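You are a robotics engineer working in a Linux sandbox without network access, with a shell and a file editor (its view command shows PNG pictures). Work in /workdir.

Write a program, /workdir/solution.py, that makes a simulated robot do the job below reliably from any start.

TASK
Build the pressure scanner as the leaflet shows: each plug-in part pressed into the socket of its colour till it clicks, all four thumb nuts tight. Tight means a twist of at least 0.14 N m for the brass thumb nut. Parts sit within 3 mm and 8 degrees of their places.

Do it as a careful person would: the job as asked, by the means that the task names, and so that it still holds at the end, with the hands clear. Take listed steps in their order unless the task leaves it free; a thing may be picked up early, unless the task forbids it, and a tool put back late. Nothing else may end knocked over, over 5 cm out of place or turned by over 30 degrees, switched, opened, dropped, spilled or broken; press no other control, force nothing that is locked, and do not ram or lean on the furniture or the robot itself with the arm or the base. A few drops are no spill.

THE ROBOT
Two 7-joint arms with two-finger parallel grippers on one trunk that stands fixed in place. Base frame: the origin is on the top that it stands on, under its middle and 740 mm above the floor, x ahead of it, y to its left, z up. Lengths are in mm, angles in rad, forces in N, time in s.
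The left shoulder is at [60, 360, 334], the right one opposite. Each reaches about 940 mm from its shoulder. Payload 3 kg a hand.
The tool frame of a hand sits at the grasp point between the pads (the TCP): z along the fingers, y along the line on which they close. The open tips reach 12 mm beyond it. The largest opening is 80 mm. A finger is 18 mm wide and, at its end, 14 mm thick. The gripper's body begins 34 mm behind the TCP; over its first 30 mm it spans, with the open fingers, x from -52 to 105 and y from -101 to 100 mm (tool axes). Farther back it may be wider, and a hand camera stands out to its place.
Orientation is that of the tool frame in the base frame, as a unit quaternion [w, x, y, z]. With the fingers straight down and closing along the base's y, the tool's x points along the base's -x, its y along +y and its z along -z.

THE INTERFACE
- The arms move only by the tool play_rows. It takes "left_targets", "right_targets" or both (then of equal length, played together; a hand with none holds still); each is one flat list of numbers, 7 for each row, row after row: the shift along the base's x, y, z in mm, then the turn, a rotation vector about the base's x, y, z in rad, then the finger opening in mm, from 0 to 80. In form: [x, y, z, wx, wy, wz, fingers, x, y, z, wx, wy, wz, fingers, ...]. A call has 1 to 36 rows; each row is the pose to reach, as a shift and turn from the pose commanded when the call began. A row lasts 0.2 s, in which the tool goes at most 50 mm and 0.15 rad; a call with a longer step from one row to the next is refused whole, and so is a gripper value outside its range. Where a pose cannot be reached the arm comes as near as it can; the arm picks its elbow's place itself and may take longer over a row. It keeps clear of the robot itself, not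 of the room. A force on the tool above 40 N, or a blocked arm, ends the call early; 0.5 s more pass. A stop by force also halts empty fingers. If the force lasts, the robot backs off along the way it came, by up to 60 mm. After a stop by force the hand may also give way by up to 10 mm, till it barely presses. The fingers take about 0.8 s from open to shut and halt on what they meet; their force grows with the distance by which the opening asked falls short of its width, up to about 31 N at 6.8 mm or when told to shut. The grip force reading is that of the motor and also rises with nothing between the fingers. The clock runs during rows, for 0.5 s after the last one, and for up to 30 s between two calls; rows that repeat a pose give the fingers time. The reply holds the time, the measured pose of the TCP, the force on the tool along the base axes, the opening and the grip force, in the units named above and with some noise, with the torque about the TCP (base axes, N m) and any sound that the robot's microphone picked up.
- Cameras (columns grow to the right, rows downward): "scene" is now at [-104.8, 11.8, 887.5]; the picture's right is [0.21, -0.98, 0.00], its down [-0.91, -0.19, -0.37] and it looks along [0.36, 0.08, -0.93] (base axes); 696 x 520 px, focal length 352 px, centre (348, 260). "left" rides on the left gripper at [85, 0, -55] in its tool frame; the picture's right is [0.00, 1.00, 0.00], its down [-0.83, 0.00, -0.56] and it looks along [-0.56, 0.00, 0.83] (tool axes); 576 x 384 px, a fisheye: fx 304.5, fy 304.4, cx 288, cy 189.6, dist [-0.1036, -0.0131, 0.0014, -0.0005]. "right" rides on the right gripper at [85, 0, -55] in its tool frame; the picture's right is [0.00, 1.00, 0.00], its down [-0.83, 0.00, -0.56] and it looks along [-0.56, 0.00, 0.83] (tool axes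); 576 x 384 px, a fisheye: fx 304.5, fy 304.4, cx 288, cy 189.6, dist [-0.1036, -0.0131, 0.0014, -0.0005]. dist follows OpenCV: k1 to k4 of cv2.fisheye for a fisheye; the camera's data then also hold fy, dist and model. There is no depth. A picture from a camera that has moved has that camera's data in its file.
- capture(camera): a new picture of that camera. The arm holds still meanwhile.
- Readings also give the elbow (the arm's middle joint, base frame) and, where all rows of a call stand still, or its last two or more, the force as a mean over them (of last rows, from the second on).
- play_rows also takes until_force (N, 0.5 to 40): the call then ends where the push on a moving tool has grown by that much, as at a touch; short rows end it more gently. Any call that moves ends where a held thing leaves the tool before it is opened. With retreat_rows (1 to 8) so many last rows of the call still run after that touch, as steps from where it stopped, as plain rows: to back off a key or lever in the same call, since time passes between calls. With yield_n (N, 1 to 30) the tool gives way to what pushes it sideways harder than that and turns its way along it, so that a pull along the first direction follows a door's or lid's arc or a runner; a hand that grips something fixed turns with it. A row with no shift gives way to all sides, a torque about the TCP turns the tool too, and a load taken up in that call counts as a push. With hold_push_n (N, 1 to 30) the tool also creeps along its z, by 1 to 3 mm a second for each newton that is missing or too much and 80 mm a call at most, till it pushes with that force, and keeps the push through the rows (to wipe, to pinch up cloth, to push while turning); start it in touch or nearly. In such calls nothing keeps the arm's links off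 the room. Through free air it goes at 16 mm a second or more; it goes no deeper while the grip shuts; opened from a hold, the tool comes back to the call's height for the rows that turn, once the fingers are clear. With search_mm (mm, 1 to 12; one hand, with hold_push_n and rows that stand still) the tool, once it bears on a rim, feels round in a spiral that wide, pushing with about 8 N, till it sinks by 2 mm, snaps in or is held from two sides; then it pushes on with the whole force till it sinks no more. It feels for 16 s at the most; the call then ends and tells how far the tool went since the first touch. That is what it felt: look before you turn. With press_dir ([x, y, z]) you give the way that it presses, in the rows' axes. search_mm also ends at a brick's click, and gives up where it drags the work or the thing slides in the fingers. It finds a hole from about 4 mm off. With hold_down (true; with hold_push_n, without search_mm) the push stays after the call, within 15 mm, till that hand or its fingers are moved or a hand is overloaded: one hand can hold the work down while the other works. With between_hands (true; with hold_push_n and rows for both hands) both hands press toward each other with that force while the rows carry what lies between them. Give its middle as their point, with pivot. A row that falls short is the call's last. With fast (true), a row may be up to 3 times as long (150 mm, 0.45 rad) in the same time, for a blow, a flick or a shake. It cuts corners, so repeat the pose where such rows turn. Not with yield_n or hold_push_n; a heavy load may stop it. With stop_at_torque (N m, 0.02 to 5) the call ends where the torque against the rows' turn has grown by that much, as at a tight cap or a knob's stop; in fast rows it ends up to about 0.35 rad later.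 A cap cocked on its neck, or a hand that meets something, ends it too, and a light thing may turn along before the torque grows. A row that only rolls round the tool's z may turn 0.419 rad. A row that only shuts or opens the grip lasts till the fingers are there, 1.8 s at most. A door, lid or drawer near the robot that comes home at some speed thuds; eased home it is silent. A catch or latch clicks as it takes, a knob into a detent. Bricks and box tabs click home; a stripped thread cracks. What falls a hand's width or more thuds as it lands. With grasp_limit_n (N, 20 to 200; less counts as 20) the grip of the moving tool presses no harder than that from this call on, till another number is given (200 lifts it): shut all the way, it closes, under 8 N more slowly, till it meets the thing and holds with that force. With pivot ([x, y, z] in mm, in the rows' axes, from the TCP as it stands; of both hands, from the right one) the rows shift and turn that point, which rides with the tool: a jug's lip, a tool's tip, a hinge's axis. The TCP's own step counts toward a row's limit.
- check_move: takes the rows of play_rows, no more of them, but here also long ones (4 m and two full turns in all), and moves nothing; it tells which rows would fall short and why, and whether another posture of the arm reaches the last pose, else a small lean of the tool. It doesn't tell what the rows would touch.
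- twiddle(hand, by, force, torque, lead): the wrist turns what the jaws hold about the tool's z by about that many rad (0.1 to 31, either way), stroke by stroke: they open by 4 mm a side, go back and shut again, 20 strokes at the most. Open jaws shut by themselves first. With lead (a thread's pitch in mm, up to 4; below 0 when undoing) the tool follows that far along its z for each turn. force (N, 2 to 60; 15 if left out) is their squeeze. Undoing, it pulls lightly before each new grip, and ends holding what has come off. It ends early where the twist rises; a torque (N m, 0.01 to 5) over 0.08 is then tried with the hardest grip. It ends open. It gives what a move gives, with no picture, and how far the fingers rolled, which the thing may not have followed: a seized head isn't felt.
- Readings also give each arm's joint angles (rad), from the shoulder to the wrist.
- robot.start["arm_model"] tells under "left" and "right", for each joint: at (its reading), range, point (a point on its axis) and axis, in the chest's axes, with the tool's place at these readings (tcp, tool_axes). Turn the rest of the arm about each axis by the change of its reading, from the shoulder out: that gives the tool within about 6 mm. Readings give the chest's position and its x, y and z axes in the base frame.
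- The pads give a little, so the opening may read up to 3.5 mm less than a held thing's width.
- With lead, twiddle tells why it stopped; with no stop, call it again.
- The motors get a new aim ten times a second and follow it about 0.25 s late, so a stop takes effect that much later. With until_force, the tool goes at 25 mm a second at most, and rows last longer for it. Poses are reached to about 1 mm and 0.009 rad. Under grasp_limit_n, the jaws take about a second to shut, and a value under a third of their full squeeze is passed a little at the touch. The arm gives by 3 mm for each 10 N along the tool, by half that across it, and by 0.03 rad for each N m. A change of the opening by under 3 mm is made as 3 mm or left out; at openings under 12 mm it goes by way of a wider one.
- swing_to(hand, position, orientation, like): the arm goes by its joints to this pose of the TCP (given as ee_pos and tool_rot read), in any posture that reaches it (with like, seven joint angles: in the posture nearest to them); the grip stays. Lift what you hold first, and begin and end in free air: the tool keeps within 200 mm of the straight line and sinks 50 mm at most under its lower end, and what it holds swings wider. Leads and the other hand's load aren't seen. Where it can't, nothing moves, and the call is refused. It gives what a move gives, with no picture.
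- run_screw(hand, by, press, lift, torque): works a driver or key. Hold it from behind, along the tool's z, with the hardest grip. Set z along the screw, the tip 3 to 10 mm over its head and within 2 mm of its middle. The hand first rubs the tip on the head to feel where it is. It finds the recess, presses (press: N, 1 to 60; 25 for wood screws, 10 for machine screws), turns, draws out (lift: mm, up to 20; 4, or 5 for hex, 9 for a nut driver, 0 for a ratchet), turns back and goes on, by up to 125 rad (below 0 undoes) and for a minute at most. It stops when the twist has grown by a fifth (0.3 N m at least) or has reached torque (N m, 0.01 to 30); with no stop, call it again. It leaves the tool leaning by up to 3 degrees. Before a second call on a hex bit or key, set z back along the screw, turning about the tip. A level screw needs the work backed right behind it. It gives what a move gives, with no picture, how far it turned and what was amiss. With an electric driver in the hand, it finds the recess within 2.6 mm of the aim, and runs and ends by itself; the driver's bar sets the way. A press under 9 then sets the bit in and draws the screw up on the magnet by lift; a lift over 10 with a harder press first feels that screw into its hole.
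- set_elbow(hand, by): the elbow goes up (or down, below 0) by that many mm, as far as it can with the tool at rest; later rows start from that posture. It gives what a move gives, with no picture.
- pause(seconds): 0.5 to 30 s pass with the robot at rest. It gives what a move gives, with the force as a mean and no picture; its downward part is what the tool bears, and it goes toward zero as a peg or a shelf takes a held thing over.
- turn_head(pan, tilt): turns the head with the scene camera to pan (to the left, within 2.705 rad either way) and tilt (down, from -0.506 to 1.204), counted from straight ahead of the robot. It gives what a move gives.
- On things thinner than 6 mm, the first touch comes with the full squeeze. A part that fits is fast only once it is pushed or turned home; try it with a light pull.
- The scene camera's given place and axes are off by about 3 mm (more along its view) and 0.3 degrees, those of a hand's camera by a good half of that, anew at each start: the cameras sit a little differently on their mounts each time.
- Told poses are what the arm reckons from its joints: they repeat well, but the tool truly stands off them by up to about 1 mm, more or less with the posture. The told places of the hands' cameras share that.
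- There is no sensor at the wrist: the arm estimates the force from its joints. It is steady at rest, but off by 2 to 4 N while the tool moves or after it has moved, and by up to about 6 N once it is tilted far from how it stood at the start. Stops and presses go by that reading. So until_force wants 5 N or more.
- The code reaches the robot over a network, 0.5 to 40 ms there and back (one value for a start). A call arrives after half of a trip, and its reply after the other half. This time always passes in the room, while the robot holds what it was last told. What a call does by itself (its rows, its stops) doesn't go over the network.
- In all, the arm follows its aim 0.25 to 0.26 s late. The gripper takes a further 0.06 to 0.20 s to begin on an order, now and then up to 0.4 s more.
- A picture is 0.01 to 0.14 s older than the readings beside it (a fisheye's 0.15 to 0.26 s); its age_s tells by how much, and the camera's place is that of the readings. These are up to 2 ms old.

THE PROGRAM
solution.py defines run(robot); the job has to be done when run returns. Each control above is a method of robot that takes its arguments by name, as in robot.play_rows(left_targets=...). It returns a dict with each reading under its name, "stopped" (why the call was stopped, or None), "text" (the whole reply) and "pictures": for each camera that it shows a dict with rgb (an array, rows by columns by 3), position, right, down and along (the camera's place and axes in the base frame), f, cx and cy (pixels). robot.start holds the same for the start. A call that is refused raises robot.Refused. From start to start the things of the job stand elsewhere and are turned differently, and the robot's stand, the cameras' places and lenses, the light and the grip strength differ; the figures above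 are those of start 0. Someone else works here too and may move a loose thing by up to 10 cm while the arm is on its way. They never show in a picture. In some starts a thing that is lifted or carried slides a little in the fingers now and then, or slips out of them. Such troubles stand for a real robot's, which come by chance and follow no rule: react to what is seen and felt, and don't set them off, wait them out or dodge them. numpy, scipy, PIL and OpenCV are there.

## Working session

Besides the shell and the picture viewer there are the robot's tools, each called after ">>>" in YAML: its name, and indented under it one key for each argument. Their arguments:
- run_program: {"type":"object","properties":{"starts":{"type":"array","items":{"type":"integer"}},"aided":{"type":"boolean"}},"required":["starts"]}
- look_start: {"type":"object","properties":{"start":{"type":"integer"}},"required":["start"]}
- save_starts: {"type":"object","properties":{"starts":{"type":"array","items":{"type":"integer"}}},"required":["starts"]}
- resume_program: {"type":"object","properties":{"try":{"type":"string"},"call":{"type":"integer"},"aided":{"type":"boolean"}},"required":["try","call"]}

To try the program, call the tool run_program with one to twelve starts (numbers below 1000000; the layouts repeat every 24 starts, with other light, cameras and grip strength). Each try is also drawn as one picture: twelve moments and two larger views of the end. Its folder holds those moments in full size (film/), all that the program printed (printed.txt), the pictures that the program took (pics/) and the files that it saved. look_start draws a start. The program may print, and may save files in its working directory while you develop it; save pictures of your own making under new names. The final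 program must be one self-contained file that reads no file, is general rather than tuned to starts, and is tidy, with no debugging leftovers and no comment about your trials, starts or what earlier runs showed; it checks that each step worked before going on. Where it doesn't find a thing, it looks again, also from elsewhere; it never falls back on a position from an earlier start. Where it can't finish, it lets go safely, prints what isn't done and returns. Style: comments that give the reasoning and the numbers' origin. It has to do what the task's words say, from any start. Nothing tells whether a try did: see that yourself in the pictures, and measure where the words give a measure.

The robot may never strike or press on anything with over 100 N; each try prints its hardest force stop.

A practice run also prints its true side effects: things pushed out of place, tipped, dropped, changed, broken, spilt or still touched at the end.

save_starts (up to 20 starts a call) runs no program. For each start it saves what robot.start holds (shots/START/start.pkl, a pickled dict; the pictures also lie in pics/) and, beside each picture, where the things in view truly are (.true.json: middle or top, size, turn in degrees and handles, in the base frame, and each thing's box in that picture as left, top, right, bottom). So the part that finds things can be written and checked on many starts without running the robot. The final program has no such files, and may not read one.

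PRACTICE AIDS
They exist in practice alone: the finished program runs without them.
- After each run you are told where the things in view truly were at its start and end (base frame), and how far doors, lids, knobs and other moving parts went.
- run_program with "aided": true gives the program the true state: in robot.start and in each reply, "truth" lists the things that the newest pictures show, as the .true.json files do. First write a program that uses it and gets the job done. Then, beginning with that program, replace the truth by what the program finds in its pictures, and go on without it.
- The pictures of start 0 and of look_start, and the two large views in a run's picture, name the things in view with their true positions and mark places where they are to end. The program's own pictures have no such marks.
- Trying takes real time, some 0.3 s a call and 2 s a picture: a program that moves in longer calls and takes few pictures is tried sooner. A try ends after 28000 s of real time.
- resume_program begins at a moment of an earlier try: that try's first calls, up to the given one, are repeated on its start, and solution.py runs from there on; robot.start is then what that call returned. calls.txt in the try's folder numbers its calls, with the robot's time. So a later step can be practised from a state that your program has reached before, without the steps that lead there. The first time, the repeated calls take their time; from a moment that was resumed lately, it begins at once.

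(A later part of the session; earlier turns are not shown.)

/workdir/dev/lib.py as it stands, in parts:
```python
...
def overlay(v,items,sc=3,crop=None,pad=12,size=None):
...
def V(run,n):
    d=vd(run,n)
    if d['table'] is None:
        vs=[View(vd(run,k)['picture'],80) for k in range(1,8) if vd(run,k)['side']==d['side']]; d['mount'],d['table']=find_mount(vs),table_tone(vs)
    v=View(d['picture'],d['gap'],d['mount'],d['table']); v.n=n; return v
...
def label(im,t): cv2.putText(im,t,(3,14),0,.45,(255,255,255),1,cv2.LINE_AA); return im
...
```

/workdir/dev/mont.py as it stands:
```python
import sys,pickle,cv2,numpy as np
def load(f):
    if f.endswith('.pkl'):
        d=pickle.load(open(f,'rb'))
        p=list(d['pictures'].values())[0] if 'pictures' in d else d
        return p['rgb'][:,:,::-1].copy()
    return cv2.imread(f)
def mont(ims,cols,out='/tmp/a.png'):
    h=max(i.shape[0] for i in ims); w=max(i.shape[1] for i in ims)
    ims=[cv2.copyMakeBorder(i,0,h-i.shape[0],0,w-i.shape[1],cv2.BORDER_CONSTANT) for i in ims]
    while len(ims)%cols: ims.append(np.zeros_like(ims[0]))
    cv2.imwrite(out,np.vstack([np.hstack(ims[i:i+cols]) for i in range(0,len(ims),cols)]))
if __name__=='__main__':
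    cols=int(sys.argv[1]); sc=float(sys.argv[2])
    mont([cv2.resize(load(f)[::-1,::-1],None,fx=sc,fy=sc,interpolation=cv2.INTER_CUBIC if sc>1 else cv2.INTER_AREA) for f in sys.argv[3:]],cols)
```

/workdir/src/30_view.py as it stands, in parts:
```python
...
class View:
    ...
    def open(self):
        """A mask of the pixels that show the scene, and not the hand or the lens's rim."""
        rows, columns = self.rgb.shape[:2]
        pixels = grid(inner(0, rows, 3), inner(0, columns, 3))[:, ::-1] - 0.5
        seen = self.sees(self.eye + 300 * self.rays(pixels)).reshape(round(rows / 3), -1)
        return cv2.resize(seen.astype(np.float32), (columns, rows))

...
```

```bash
cd /workdir; cat dev/lg; dev/lg 039_17 0 140 -a | cut -c1-220 | head -90; cat dev/lib.py
```

```text
#!/usr/bin/env python3
# lg RUN [from_call to_call] [-a all calls] [-g regex]
import sys,re,glob
a=sys.argv[1:]; al='-a' in a; a=[x for x in a if x!='-a']; g=None
if '-g' in a: i=a.index('-g'); g=a[i+1]; del a[i:i+2]
ds=sorted(glob.glob('/workdir/runs/'+(a[0].replace('_','_start') if '_' in a[0] else a[0]+'_*')),key=lambda d:int(d.split('start')[1])); lo,hi=(int(a[1]),int(a[2])) if len(a)>2 else (0,1e9)
for d in ds:
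  for l in open(d+'/log.txt'):
    m=re.match(r'\s*[\d.]+ c(\d+) (.*)',l)
    if not m:
        if not g: print(l.rstrip())
        continue
    c,t=int(m.group(1)),m.group(2)
    if not lo<=c<=hi: continue
    if g:
        if not re.search(g,t): continue
    elif not al and (t.startswith('  view') or t.startswith('PRINT') or (t.startswith('   .') and 'STOP' not in t and 'HEARD' not in t)): continue
    t=re.sub(r'stopped in row \d+ \(\w+ hand\): ','',t).replace('the force on the tool changed by as much as was asked','touch').replace("{'until_force': 6}",'uf'); t=re.sub(r'; the commanded po.*?(?= HEARD|$)','',t)
    print((d.split('start')[1]+':' if len(ds)>1 else '')+f'c{c}',re.sub(r'\[ ','[',re.sub(' +',' ',t)).strip()[:190])
c1 . play_ r [501.3 -216.1 340.3] F [-1. -0.4 -1. ] gap 80.0
c2 . play_ r [501.3 -216.1 339.9] F [-0.9 -0.3 -1.1] gap 80.0
c3 . play_ l [609.8 320.2 340. ] F [0.2 -1.6 -0.1] gap 80.0
c4 . play_ l [539.6 319.9 340.2] F [-0.2 0. -0.7] gap 80.0
c5 . swing l [317.1 625.2 467. ] F [-0.4 -0.5 -1.3] gap 80.0
c6 . swing r [208.5 -531.9 316.2] F [1.2 -0.2 -0.2] gap 80.0
c7 view 1 right [172.2 -520.6 410.3]
c8 . swing r [468.7 -408.3 316.4] F [-0.8 -1.5 0.7] gap 80.0
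c9 view 2 right [432. -420.7 410.4]
c10 . swing r [468.9 -109.3 316.3] F [-0.8 0.5 0.3] gap 80.0
c11 view 3 right [432. -121.4 410.2]
c12 . swing r [209.1 -157.4 316.6] F [-0.3 0.7 -0.6] gap 80.0
c13 view 4 right [172.7 -169.3 410.5]
c14 . swing r [317.3 -624.9 467. ] F [1.3 0.9 -0.6] gap 80.0
c15 . swing l [438.7 411.5 316.9] F [-0.3 0.3 -0.5] gap 80.0
c16 view 5 left [401. 401.8 409.1]
c17 . swing l [468.9 118.8 316.8] F [-0.5 -0.3 -1.5] gap 80.0
c18 view 6 left [430.8 132.6 409.4]
c19 . swing l [209. 157.9 316.7] F [-0.1 -0.6 -0.3] gap 80.0
c20 view 7 left [171.3 171.3 409.2]
c20 fit base [7, 6, 4] q0.46 e0.61 c0.74 [247.9 136.2 -0. ] yaw 180 tilt 0.1 ERR [0.9 0.2 -1. ] tilt 0
c20 fit sensor board [5, 7, 6] q0.42 e0.59 c0.71 [211.4 409.3 8.6] yaw -44 tilt 7.2 ERR [0.3 0.3 -2.1] tilt 7
c20 fit logger board [5, 6, 7] q0.42 e0.61 c0.70 [378.3 351.4 13.2] yaw -92 tilt 0.0 ERR [0.3 0.4 -0.8] tilt 0
c20 STEP 0 sensor board (0, 0, 21)
c21 . swing l [298.4 365.9 138.5] F [-1. -1.2 2. ] gap 80.0
c22 view 8 left [289.6 371.3 240.3]
c23 . swing l [247. 477.4 119.6] F [-1. -1.2 -1. ] gap 80.0
c24 view 9 left [243.3 470.6 221.5]
c24 fit sensor board [8, 9] q0.54 e0.73 c0.74 [211.5 410.5 9.6] yaw -44 tilt 6.8 ERR [0.4 1.4 -1.1] tilt 7
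c24 GRASP left cost 7.7 square False lay 0.86 open 41.0 [217.4 418.2 22.2] yaw -141 tilt 125.9 room [18.7]
c25 . play_ l [247.2 477.3 119.6] F [-1. -1.2 -1. ] gap 40.9
c26 . swing l [214.8 421.2 72.3] F [-1.3 -1.1 -0.5] gap 40.9
c27 view 10 left [204.3 425.3 174.3]
c27 hover f0.60 e0.68 c0.74 [-0.4 -0.1 0. ] ERR [-0. 1.3 -1. ] tilt 7
c28 . play_ l [215.8 419.5 50. ] F [-1.8 -1.8 0.7] gap 40.9
c29 . play_ l [217.3 418.4 26.2] F [-0.7 -1. 1.4] gap 40.9 uf STOP touch
c30 . play_ l [217.2 418.3 26.2] F [-0.7 -0.9 1.2] gap 40.9
c30 !! pick Setback the fingers did not get down round the sensor board
c30 PRINT Trying again: the fingers did not get down round the sensor board.
c31 . play_ l [216.9 417.9 77.3] F [-1.1 -1.4 0.6] gap 40.9 uf
c31 STEP 0 sensor board (0, 0, 21)
c32 . swing l [284.5 441.1 135.5] F [-1. 0.1 0.3] gap 40.9
c33 view 11 left [275.8 439.5 237.2]
c34 . swing l [233.6 493. 116.8] F [-1.5 -2.5 0. ] gap 40.9
c35 view 12 left [229.5 485.9 218.6]
c35 fit sensor board [11, 12] q0.54 e0.73 c0.73 [211.1 410.4 9.5] yaw -44 tilt 6.8 ERR [0. 1.2 -1.2] tilt 7
c35 GRASP right cost 7.7 square False lay 0.86 open 19.0 [217. 411.6 22.9] yaw 131 tilt 135.6 room [11.]
c36 . play_ r [317.1 -625.1 466.9] F [-1.8 1.2 0.1] gap 18.7
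c37 . swing l [317.4 625.2 467.1] F [-1. -0.3 -0.6] gap 40.9
c38 . swing r [502.1 -214.5 341.2] F [-0.5 1.7 -0.8] gap 18.7
c39 . swing r [219.2 414.7 72.2] F [0.6 0.9 0.6] gap 18.7
c40 view 13 right [208.4 434. 168.2]
c40 hover f0.64 e0.71 c0.78 [1.3 -2.9 0. ] ERR [1.4 -1.7 -1.2] tilt 7
c41 . play_ r [220.4 410.6 51.2] F [1.4 0. 1.2] gap 18.7
c42 . play_ r [219.6 409.4 26.8] F [-0.8 0. 2.4] gap 18.7 uf STOP touch
c43 . play_ r [218.6 408.9 27.1] F [0.5 -0.3 2.1] gap 18.7
c43 !! pick Setback the fingers did not get down round the sensor board
c43 PRINT Trying again: the fingers did not get down round the sensor board.
c44 . play_ r [219. 409.1 77.3] F [0.4 -0.2 1.7] gap 18.7 uf
c44 STEP 0 sensor board (0, 0, 21)
c45 . swing r [247.6 396.3 153.8] F [1.3 0.7 0.1] gap 18.7
c46 view 14 right [212.9 409. 244.8]
c47 . swing r [271.7 377.2 116.7] F [0.2 2.2 0.2] gap 18.7
c48 view 15 right [263. 378.8 214.8]
c48 fit sensor board [14, 15] q0.62 e0.77 c0.81 [211.6 406.9 10.2] yaw -44 tilt 7.2 ERR [1.5 -1.2 -0.4] tilt 7
c48 GRASP right cost 7.1 square False lay -0.56 open 19.0 [216.6 409.4 24.7] yaw -47 tilt 152.8 room [10.3]
c49 . play_ r [272.1 377.2 116.6] F [0.4 0.5 1.1] gap 18.7
c50 . swing r [378.7 424.8 271.2] F [0.1 -0.3 0.4] gap 18.7
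c50 !! call Refused it found no way there; nothing moved
c51 . swing r [293.1 401.3 101.3] F [-0.5 0.8 0. ] gap 18.7
c51 !! call Refused it found no way there; nothing moved
c52 . swing r [252.1 401.2 71.1] F [-0.1 0.3 -0.3] gap 18.7
c52 !! call Refused it found no way there; nothing moved
c53 . play_ r [232.1 408.4 73.6] F [0.8 0.2 1.4] gap 18.7
c53 !! pick Setback the arm was stopped on its way
c53 PRINT Trying again: the arm was stopped on its way.
c53 STEP 0 sensor board (0, 0, 21)
c54 . swing r [379.3 425.1 270.3] F [0.5 0.4 -0.8] gap 18.7
c55 . swing r [248.4 392.8 154.7] F [-0.5 0.3 -0.6] gap 18.7
c56 view 16 right [213.2 405.3 245.4]
c57 . swing r [272.4 374.5 118. ] F [0.3 1.5 1.4] gap 18.7
c58 view 17 right [264. 376.1 215.6]
c58 fit sensor board [16, 17] q0.62 e0.77 c0.80 [211.5 406.9 10.3] yaw -44 tilt 7.1 ERR [1.5 -1.2 -0.4] tilt 7
c58 GRASP left cost 7.3 square False lay 0.65 open 41.0 [216.8 414.1 23.8] yaw -139 tilt 137.6 room [18.1]
c59 . play_ l [317.5 625.2 466.6] F [-0.1 -0.6 -1. ] gap 40.9
c60 . swing r [295.9 398.5 363.9] F [-0.3 0.3 1.2] gap 18.7
c61 . swing r [317.6 -625.1 466.9] F [0.8 1.3 0.6] gap 18.7
c62 . swing l [334. 417. 118.7] F [-1.4 -1.6 -0.8] gap 40.9
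c63 . swing l [213.1 417.4 73.6] F [-0.8 -2. 0.3] gap 40.9
c64 view 18 left [188.8 406.7 172. ]
import os; os.environ["OPENBLAS_NUM_THREADS"]=os.environ["OMP_NUM_THREADS"]="1"
import sys,glob,pickle,json,os
sys.path.insert(0,'/workdir/dev')
from mont import mont
for _f in sorted(glob.glob('/workdir/src/*.py')): exec(compile(open(_f).read(),_f,'exec'))
np.set_printoptions(precision=2,suppress=True,linewidth=170)
def pic(f):
    d=pickle.load(open(f,'rb')); return list(d['pictures'].values())[0]
def overlay(v,items,sc=3,crop=None,pad=12,size=None):
    pts=[v.outline(s,p)[1] for s,p in items]
    allp=np.vstack(pts) if pts else np.zeros((0,2))
    H,W=v.rgb.shape[:2]
    if crop is None or not len(allp): x0,y0,x1,y1=0,0,W,H
    else:
        c=(allp.min(0)+allp.max(0))/2; h=(allp.max(0)-allp.min(0))/2+pad
        if size: h[:]=h.max()
        x0,y0=np.maximum(c-h,0).astype(int); x1,y1=np.minimum(c+h,[W,H]).astype(int)
    if size: sc=size/max(x1-x0,y1-y0)
    im=cv2.resize(np.clip(v.rgb[y0:y1,x0:x1,::-1],0,255).astype(np.uint8),None,fx=sc,fy=sc,interpolation=cv2.INTER_CUBIC)
    for k,P in enumerate(pts):
        for x,y in P: cv2.circle(im,(int(((x-x0+.5)*sc-.5)*16),int(((y-y0+.5)*sc-.5)*16)),14,[(255,0,255),(255,255,0),(0,255,255)][k%3],-1,cv2.LINE_AA,4)
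    return im
RUNS={int(d.split('start')[1]):d for d in sorted(glob.glob('/workdir/runs/02[1-3]_start*')) if os.path.exists(d+'/truth.pkl')}
_m={}
def raw(f):
    r=pickle.load(open(f,'rb')); side=list(r['pictures'])[0]; return r,side
def mounts(d):
    if d not in _m:
        if not os.path.exists(d+'/mounts.pk'):
            rs=[raw(f) for f in sorted(glob.glob(d+'/survey*.pkl'))]
            vs={s:[View(r['pictures'][s],80) for r,k in rs if k==s] for s in('left','right')}
            pickle.dump({s:(find_mount(v),table_tone(v)) for s,v in vs.items()},open(d+'/mounts.pk','wb'))
        _m[d]=pickle.load(open(d+'/mounts.pk','rb'))
    return _m[d]
def view(f):
    r,side=raw(f); return View(r['pictures'][side],r['gap'],*mounts(os.path.dirname(f))[side])
def truth_of(d):
    out=[]
    for f in sorted(glob.glob(d+'/survey*.pkl')):
        for t in raw(f)[0]['truth']:
            if not any(t['name']==u['name'] and np.linalg.norm(np.subtract(t['centre'],u['centre']))<5 for u in out): out.append(t)
    return out
def short(n):
    return {'scanner base':'base','sensor board':'sensor board','logger board':'logger board','brass thumb nut':'nut','steel spacer':'spacer','controller module':'controller','terminal block':'terminal'}.get(n,n.split()[0])
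KIND={'base':BASE,'sensor board':SENSOR_BOARD,'logger board':LOGGER_BOARD,'nut':NUT,'spacer':SPACER,'controller':CONTROLLER,'terminal':TERMINAL,**{k.name.split()[0]:k for k,_ in STEPS[1:5]}}
import multiprocessing as mp
cv2.setNumThreads(1)
def pmap(f,J):
    with mp.Pool(2) as p: return p.map(f,list(J),1)
def rd(run): return run if os.path.isdir(run) else sorted(glob.glob(f'/workdir/runs/{run}'.replace('_','_start')))[-1]
def vd(run,n): return pickle.load(open(f'{rd(run)}/v{n:03d}.pkl','rb'))
def V(run,n):
    d=vd(run,n)
    if d['table'] is None:
        vs=[View(vd(run,k)['picture'],80) for k in range(1,8) if vd(run,k)['side']==d['side']]; d['mount'],d['table']=find_mount(vs),table_tone(vs)
    v=View(d['picture'],d['gap'],d['mount'],d['table']); v.n=n; return v
def job_at(run,n):
    """The job's state at view n."""
    d=vd(run,n); st=pickle.load(open('/workdir/shots/0/start.pkl','rb'))
    class R: start=st
    j=Job(R)
    for a in j.space.arms:
        q=st[a.side+'_joint angles']=d['joints'][a.side]; T=a.chain.links(q)[-1]; st[a.side+'_ee_pos']=T[:3,3]; st[a.side+'_tool_rot']=np.roll(Rotation.from_matrix(T[:3,:3]).as_quat(),1); a.aim=a.tool
    st[d['side']+'_finger_gap']=d['gap']; j.arm=[a for a in j.space.arms if a.side==d['side']][0]
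    it=iter([V(run,k) for k in range(1,8)]); la=j.lookout.look_at; j.lookout.look_at=lambda *a,**k: next(it)
    for a in j.space.arms: a.table=0
    j.lookout.survey(0*Z,0); j.lookout.look_at=la
    for _ in range(d.get('done',0)): j.add_to_work(*j.to_do.pop(0))
    for k in list(j.space.things):
        if k=='room': pass
        elif k in d['things']: j.space.things[k]=j.space.things[k][0],d['things'][k]
        elif d['things']: del j.space.things[k]
    return j
def parts_of_clearance(self,arm,joints,others=PARKED):
    balls, radii, inner_links = arm.chain.balls(joints), BALLS[:, 4], BALLS[:, 0] < 2
    hand = placed(arm.chain.links(joints)[:, -1], hand_points(OPEN / 2)[::-3]); chain = self.other(arm).chain
    other = np.vstack([chain.balls(others), placed(chain.links(others)[-1], -70 * Z[None])]), np.append(radii, 125)
    outer = balls[:, ~inner_links]
    for n,r in dict(things=self.distance(outer)-radii[~inner_links],floor=outer[..., 2] - CLUTTER - radii[~inner_links],bb=body_distance(outer, .85) - radii[~inner_links],hb=body_distance(hand, FOOT_SCALE),bo=ball_distance(balls, *other) - radii - BERTH,ho=ball_distance(hand, *other) - BERTH,hs=ball_distance(hand, balls[:, inner_links], radii[inner_links]) - BERTH,ht=self.distance(hand)).items(): print(n,r.min(1).round(0),r.argmin(1))
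import re
def vn(run,c):
    return [int(m.group(2)) for m in re.finditer(r' c(\d+) +view (\d+)',open(rd(run)+'/log.txt').read()) if int(m.group(1))<=c][-1]
def kind_at(run,n): return STEPS[vd(run,n)['done']][0]
def vote_img(v,shape,pose,sc=1.4,verbose=True):
    im=cv2.resize(np.clip(v.rgb[...,::-1],0,255).astype(np.uint8),None,fx=sc,fy=sc,interpolation=cv2.INTER_CUBIC)
    up=shape.faces[:,3:6]@pose[2,:3]>.55; sh=np.where(up,shape.faces[:,8],shape.faces[:,9]).astype(int)
    ar=shape.areas_seen(((v.eye_in(pose)-shape.middle)@DIRECTIONS.T).argmax()); px=v.project(placed(pose,shape.faces[:,:3])); op=sample(v.open,px)*v.within(px)
    p2=px.copy(); p2[:,1]+=384*sh; vo=sample(v.votes,p2); ok=(ar>0)&(op>.5)
    for (x,y),w in zip(px[ok],vo[ok]): cv2.circle(im,(int((x+.5)*sc),int((y+.5)*sc)),1,(255,255,0) if w>0 else (255,0,255),-1)
    if verbose: print({list(SHADES)[k]:(int(ar[ok&(sh==k)].sum()),round(float(np.average(vo[ok&(sh==k)],weights=ar[ok&(sh==k)])),2)) for k in np.unique(sh[ok])})
    return im
def events(pat,runs):
    out=[]
    for d in sorted(sum((glob.glob(f'/workdir/runs/{r}_*') for r in runs),[])):
        n=0
        for l in open(d+'/log.txt'):
            m=re.search(r' view (\d+)',l)
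            if m: n=int(m.group(1))
            elif re.search(pat,l): out.append((d,n,l.strip()))
    return out
def tag(d): return os.path.basename(d).replace('start','')
def crop_at(im,v,pts,sc,pad=15,size=260):
    p=v.project(pts)*sc; c=(p.min(0)+p.max(0))/2; h=int((p.max(0)-p.min(0)).max()/2+pad*sc)
    return cv2.resize(cv2.getRectSubPix(im,(2*h,2*h),tuple(map(float,c))),(size,size),interpolation=cv2.INTER_AREA)
def label(im,t): cv2.putText(im,t,(3,14),0,.45,(255,255,255),1,cv2.LINE_AA); return im
@functools.lru_cache(None)
def work(n):
    return BASE.shape if n==0 else work(n-1).joined(STEPS[n-1][0].shape,STEPS[n-1][1])
```

View /workdir/runs/039_start17/film.png

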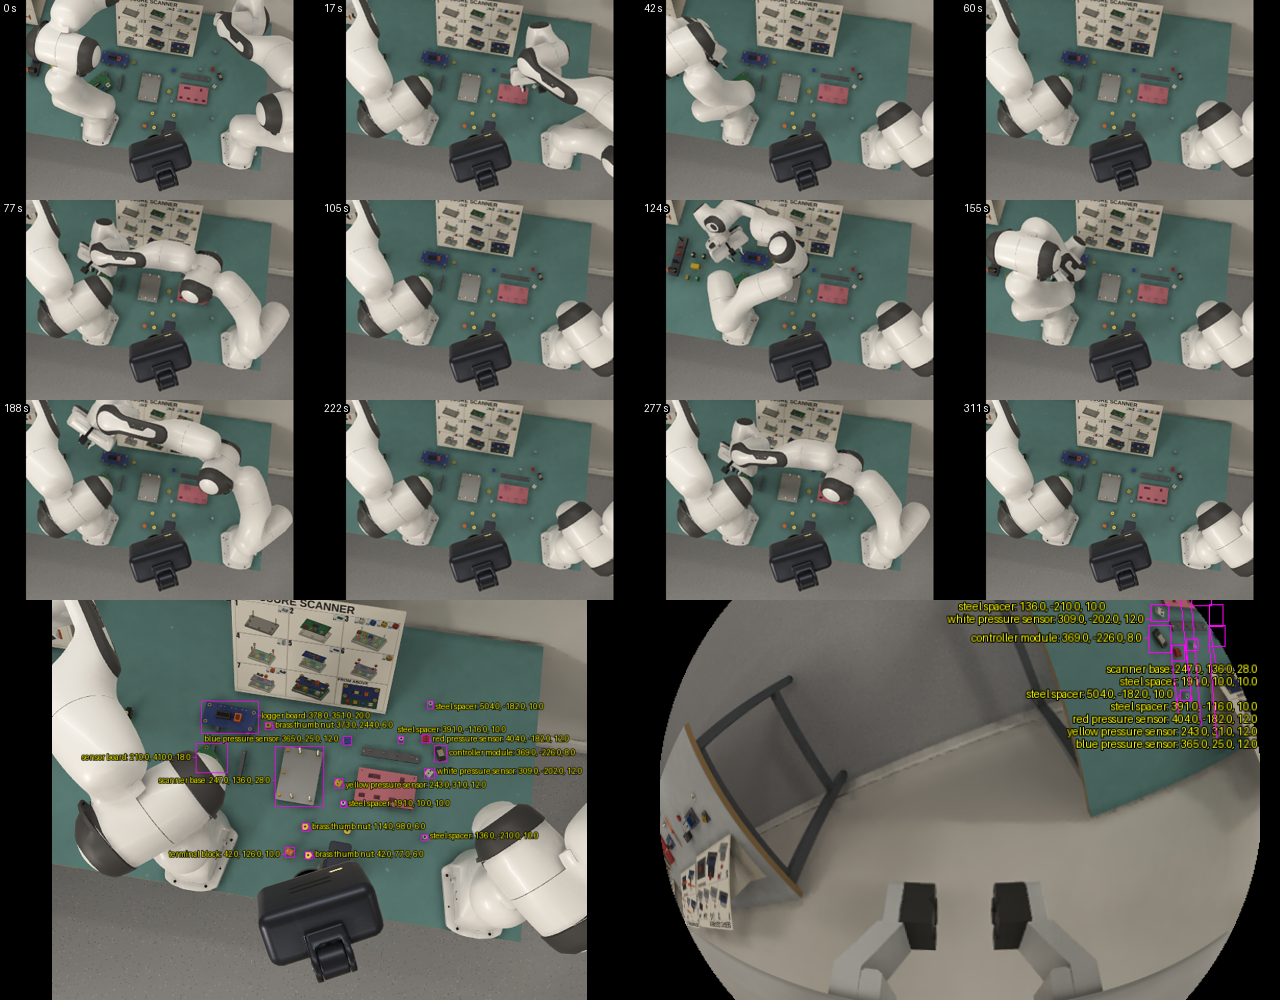

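```bash
cd /workdir && dev/lg 039_17 58 200 | grep -v "fit \|STEP" | cut -c1-170 | head -70; cat src/50_arm.py; python3 - <<'E'
exec(open('dev/lib.py').read())
ims=[]
for n in (8,9,10,13):
    v=V('039_17',n); ims.append(label(overlay(v,[],sc=1.3),str(n)))
mont(ims,2)
E
```

```text
c58 GRASP left cost 7.3 square False lay 0.65 open 41.0 [216.8 414.1 23.8] yaw -139 tilt 137.6 room [18.1]
c64 hover f0.59 e0.69 c0.71 [-1.2 3.3 -0.1] ERR [0.2 2. -0.5] tilt 7
c66 . play_ l [215.8 417.6 26.9] F [-0.9 -2.3 0.6] gap 40.9 uf STOP touch
c67 !! pick Setback the fingers did not get down round the sensor board
c74 GRASP left cost 7.7 square False lay 0.86 open 19.0 [216.6 410.9 21.9] yaw 130 tilt 134.7 room [10.8]
c77 !! call Refused it found no way there; nothing moved
c78 !! call Refused it found no way there; nothing moved
c80 hover f0.60 e0.69 c0.74 [-0.2 0.1 0. ] ERR [0.2 0.7 -2.1] tilt 7
c82 . play_ l [216.7 411.4 27.2] F [-1.7 0.1 2.3] gap 18.9 uf STOP touch
c83 !! pick Setback the fingers did not get down round the sensor board
c88 GRASP left cost 6.4 square False lay -0.22 open 19.0 [214.1 414.1 24.5] yaw -45 tilt 171.1 room [7.]
c90 !! call Refused it found no way there; nothing moved
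c91 !! call Refused it found no way there; nothing moved
c92 !! call Refused it found no way there; nothing moved
c93 !! call Refused it found no way there; nothing moved
c94 !! call Refused it found no way there; nothing moved
c95 !! pick Setback the arm was stopped on its way
c100 GRASP right cost 7.7 square False lay 0.86 open 19.0 [216.1 411.5 22.5] yaw 131 tilt 135.5 room [10.6]
c105 hover f0.65 e0.72 c0.80 [1.4 -3.1 0. ] ERR [1.5 -2.1 -1.5] tilt 7
c107 . play_ r [218.8 409. 27. ] F [0.1 0.3 2.5] gap 18.7 uf STOP touch
c108 !! pick Setback the fingers did not get down round the sensor board
c113 GRASP right cost 7.1 square False lay -0.56 open 19.0 [216.5 409.7 24.7] yaw -47 tilt 152.6 room [10.4]
c115 !! call Refused it found no way there; nothing moved
c116 !! call Refused it found no way there; nothing moved
c117 !! call Refused it found no way there; nothing moved
c118 !! pick Setback the arm was stopped on its way
c124 GRASP left cost 7.7 square False lay 0.86 open 41.0 [216.4 418.2 21.8] yaw -141 tilt 125.9 room [18.4]
c127 hover f0.57 e0.67 c0.70 [-0.4 -0.3 0.1] ERR [0.1 1.1 -1.4] tilt 7
c129 . play_ l [216.3 418.1 26.4] F [-0.3 -0.6 0.8] gap 40.9 uf STOP touch
c130 !! pick Setback the fingers did not get down round the sensor board
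c135 GRASP left cost 8.9 square False lay 0.86 open 19.0 [219.2 408.8 22.7] yaw 131 tilt 135.6 room [11.5]
c138 !! call Refused it found no way there; nothing moved
c139 !! call Refused it found no way there; nothing moved
c141 hover f0.61 e0.71 c0.72 [-0.3 -0.3 0. ] ERR [0.1 1. -1.3] tilt 7
c143 . play_ l [219.5 408.4 27.7] F [-0.9 0. 0.4] gap 18.9 uf STOP touch
c144 !! pick Setback the fingers did not get down round the sensor board
c149 GRASP right cost 7.7 square False lay 0.86 open 19.0 [216.3 411.6 22.9] yaw 131 tilt 135.7 room [10.7]
c154 hover f0.65 e0.73 c0.78 [1. -3.2 0. ] ERR [1.4 -2. -1.1] tilt 7
c156 . play_ r [218.4 409.1 26.8] F [-1. 0.3 2.1] gap 18.7 uf STOP touch
c157 !! pick Setback the fingers did not get down round the sensor board
c162 GRASP left cost 7.6 square False lay 0.22 open 19.0 [218.3 408.2 25.2] yaw 135 tilt 171.1 room [6.4]
c165 !! call Refused it found no way there; nothing moved
c166 !! call Refused it found no way there; nothing moved
c167 !! call Refused it found no way there; nothing moved
c168 !! call Refused it found no way there; nothing moved
c169 !! call Refused it found no way there; nothing moved
c170 !! pick Setback the arm was stopped on its way
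c171 END

# ----------------------------------------------------------------------------------- kinematics

# Link lengths as they follow from robot.start["arm_model"]: upper arm, offset of the elbow,
# forearm, offset of the wrist, and wrist to TCP.
UPPER_ARM, ELBOW_OFFSET, FOREARM, WRIST_OFFSET, HAND_LENGTH = 316, 82.5, 384, 88, 207
RELAXED = np.array([0, -0.2, 0, 2.2, 0, 1.1, -0.785])  # elbow up, tool down, last joint centred


def bead_row(link, start, end, radius, count):
    return [[link, *point, radius] for point in np.linspace(start, end, count)]


# The arm as balls (link, x, y, z, radius), measured in pictures of it. The links are
# 0 shoulder, 1 upper arm, 2 and 3 the two sides of the elbow, 4 forearm, 5 wrist, 6 hand.
BALLS = np.array(
    bead_row(0, (0, -75, 0), (0, -25, -120), 55, 3)
    + bead_row(1, (0, 75, 0), (0, 0, 150), 55, 4)
    + bead_row(2, (-82, 0, -100), (0, 56, 0), 55, 4)
    + bead_row(3, (0, -56, 0), (-82, 0, 110), 55, 4)
    + bead_row(4, (0, 0, -235), (0, 20, -195), 55, 2)
    + bead_row(4, (0, 65, -140), (0, 90, -60), 36, 3)
    + bead_row(4, (0, 78, 0), (0, 78, 0), 52, 1)
    + bead_row(5, (0, 0, 0), (-50, 0, 0), 50, 2)
    + bead_row(5, (-88, 0, -40), (-88, 0, 70), 46, 4))


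def hand_points(gap):
    """Points all over the hand's surface in the tool frame, closest together on the fingers."""
    body = grid([-19, 0, 19], spread(-101, 101, 12), [-35, -55, -78, -100])
    small_box = grid([-52, -40, -28], [-16, 0, 16], [-44, -62, -79])
    lens = [[x, y, z] for x, z in ((76, -62), (87, -54), (98, -47), (110, -66), (90, -81), (55, -78))
            for y in (-13, 0, 13)]
    handle = grid([-20, 20], [-100, -70, 70, 92], [-125, -145])
    tips = grid(spread(-9, 9, 3), gap / 2 + spread(0, 14, 3.5), [TIP, 4, -2, -8])
    roots = np.vstack([grid([-10, 0, 10], gap / 2 + np.array([out - 10, out]), [z])
                       for out, z in ((19, -15), (24, -22), (26, -30))])
    fingers = np.vstack([tips, roots])
    return np.vstack([fingers, fingers * [1, -1, 1], body, small_box, lens, handle])


TIP = 12  # the fingertips reach this far beyond the TCP


def body_distance(points, foot_scale=1.0):
    """Distance from the parts of the robot that never move: the mast and the arms' feet."""
    radial = np.hypot(points[..., 0], points[..., 1])
    drum = box_distance(np.stack([radial, points[..., 2]], -1), (-50, -50), (50, 80))
    plate = box_distance(points, (-110, -29, 80), (64, 29, 102))
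    upright = points + np.multiply.outer(0.13 * np.maximum(points[..., 2] - 100, 0), X)  # it leans back
    nearest = np.minimum(np.minimum(drum, plate), box_distance(upright, (-45, -18, 0), (10, 18, 1000)))
    aside = np.abs(points[..., 1]) - 360
    column = np.stack([np.hypot(points[..., 0] - 60, aside), points[..., 2]], -1)
    foot = np.stack([points[..., 0] - 60, aside, points[..., 2]], -1)
    for part in (box_distance(column, (-58, -50), (58, 260)),
                 box_distance(foot, (-105, -35, -50), (25, 35, 100)) - 40,
                 box_distance(foot, (-125, -62, -50), (42, 62, -12)) - 30):
        nearest = np.minimum(nearest, part * foot_scale)
    return nearest


class Chain:
    """Kinematics of one arm. Joint angles are as the robot reads them."""

    def __init__(self, model, chest):
        self.shoulder = np.add(model["point"][0], chest)
        self.low, self.high = np.array(model["range"]).T
        sense = np.sign(model["axis"][0][2])  # one arm counts its rolling joints the other way
        self.sense = np.array([sense, 1, sense, 1, sense, 1, sense])

    def links(self, joints):
        """Poses of the seven links, the last being the tool; for one posture or a stack."""
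        angles = np.moveaxis(joints * self.sense, -1, 0)
        steps = (self.shoulder, 0 * X, UPPER_ARM * Z, 0 * X, FOREARM * Z - ELBOW_OFFSET * X, 0 * X,
                 HAND_LENGTH * Z - WRIST_OFFSET * X)
        pose, poses = np.eye(4), []
        for index, (step, angle) in enumerate(zip(steps, angles)):
            pose = pose @ pose_of(step, rotation(np.multiply.outer(angle, Y if index % 2 else Z)))
            if index == 2:
                pose = pose @ pose_of(ELBOW_OFFSET * X)
            poses.append(pose)
        return np.stack(poses, -3)

    def postures(self, tools, rolls):
        """Inverse kinematics in closed form, for each tool pose and each angle of the last joint.

        Gives two postures (wrist bent either way) for each angle, NaN where there is none.
        """
        def dot(a, b):
            return (a * b).sum(-1, keepdims=True)

        tool_x, tool_y, tool_z, tcp = (tools[:, None, :3, k] for k in range(4))
        q7 = np.tile(rolls * self.sense[6], 2)[..., None]
        bend = np.repeat([1, -1], np.shape(rolls)[-1])[:, None]
        x6, y6 = np.sin(q7) * tool_y - np.cos(q7) * tool_x, np.sin(q7) * tool_x + np.cos(q7) * tool_y
        reach = tcp - HAND_LENGTH * tool_z - WRIST_OFFSET * x6 - self.shoulder
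        with np.errstate(invalid="ignore"):
            # The distance from shoulder to wrist fixes the elbow's angle.
            a = 2 * (FOREARM * UPPER_ARM - ELBOW_OFFSET ** 2)
            b = 2 * ELBOW_OFFSET * (FOREARM + UPPER_ARM)
            rest = dot(reach, reach) - UPPER_ARM ** 2 - FOREARM ** 2 - 2 * ELBOW_OFFSET ** 2
            q4 = math.atan2(b, a) + np.arccos(rest / math.hypot(a, b))
            # That fixes the forearm's angle to this line, and it is square to joint 6.
            along = UPPER_ARM * np.cos(q4) + ELBOW_OFFSET * np.sin(q4) + FOREARM
            across = ELBOW_OFFSET * (np.cos(q4) - 1) - UPPER_ARM * np.sin(q4)
            u, v = dot(reach, x6), dot(reach, tool_z)
            q6 = np.arctan2(u, v) - bend * np.arccos(along / np.hypot(u, v))
        fore = np.sin(q6) * x6 + np.cos(q6) * tool_z
        x4 = (reach - along * fore) / across
        y4 = np.cross(fore, x4)
        upper = np.cos(q4) * fore - np.sin(q4) * x4
        # Of the shoulder's two ways to point the upper arm, take the one that twists it less.
        y2 = unit(np.cross(Z, upper))
        y2 = y2 * np.where(dot(y2, y4) < 0, -1, 1)
        q1 = np.arctan2(-y2[..., :1], y2[..., 1:2])
        q2 = np.arctan2(dot(np.cross(Z, upper), y2), upper[..., 2:])
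        q3 = np.arctan2(dot(np.cross(y2, y4), upper), dot(y2, y4))
        q5 = np.arctan2(dot(np.cross(y4, y6), fore), dot(y4, y6))
        return np.concatenate(np.broadcast_arrays(q1, q2, q3, q4, q5, q6, q7), -1) * self.sense

    def balls(self, joints):
        """Middles of the arm's BALLS, for one posture or a stack."""
        links = self.links(joints)[..., BALLS[:, 0].astype(int), :, :]
        middles = BALLS[:, None, 1:4] * [1, self.sense[0], 1]  # the arms are mirror images
        return placed(links, middles)[..., 0, :]

    def strain(self, joints):
        """How awkward postures are: infinite near a joint's limit."""
        margin = np.minimum(joints - self.low, self.high - joints)
        strain = np.square(joints - RELAXED) @ [0.1, 0.1, 0.6, 0, 0.5, 0, 0.02]
        # The elbow is all but straight at 0.5 rad, long before its limit.
        margin[..., 3] = np.minimum(margin[..., 3], joints[..., 3] - 0.55)
        strain = strain + 60 * np.square(np.maximum(0.35 - margin, 0)).sum(-1)
        return np.where(margin.min(-1) > 0.15, strain, np.inf)

    def solve(self, tools, near=None):
        """The best posture for each tool pose, and its strain; with near, close to that posture."""
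        rolls = spread(self.low[6], self.high[6], 0.05)
        for _ in range(2):  # twice, as an upright upper arm twists a lot for a little roll
            options = self.postures(tools, rolls)
            strains = self.strain(options)
            ranks = strains + (0 if near is None else 3 * np.square(options - near[..., None, :]).sum(-1))
            best = np.arange(len(tools)), np.where(np.isnan(ranks), np.inf, ranks).argmin(1)
            rolls = options[best][:, 6:] + spread(-0.05, 0.05, 0.002)
        return np.nan_to_num(options[best]), strains[best]
```

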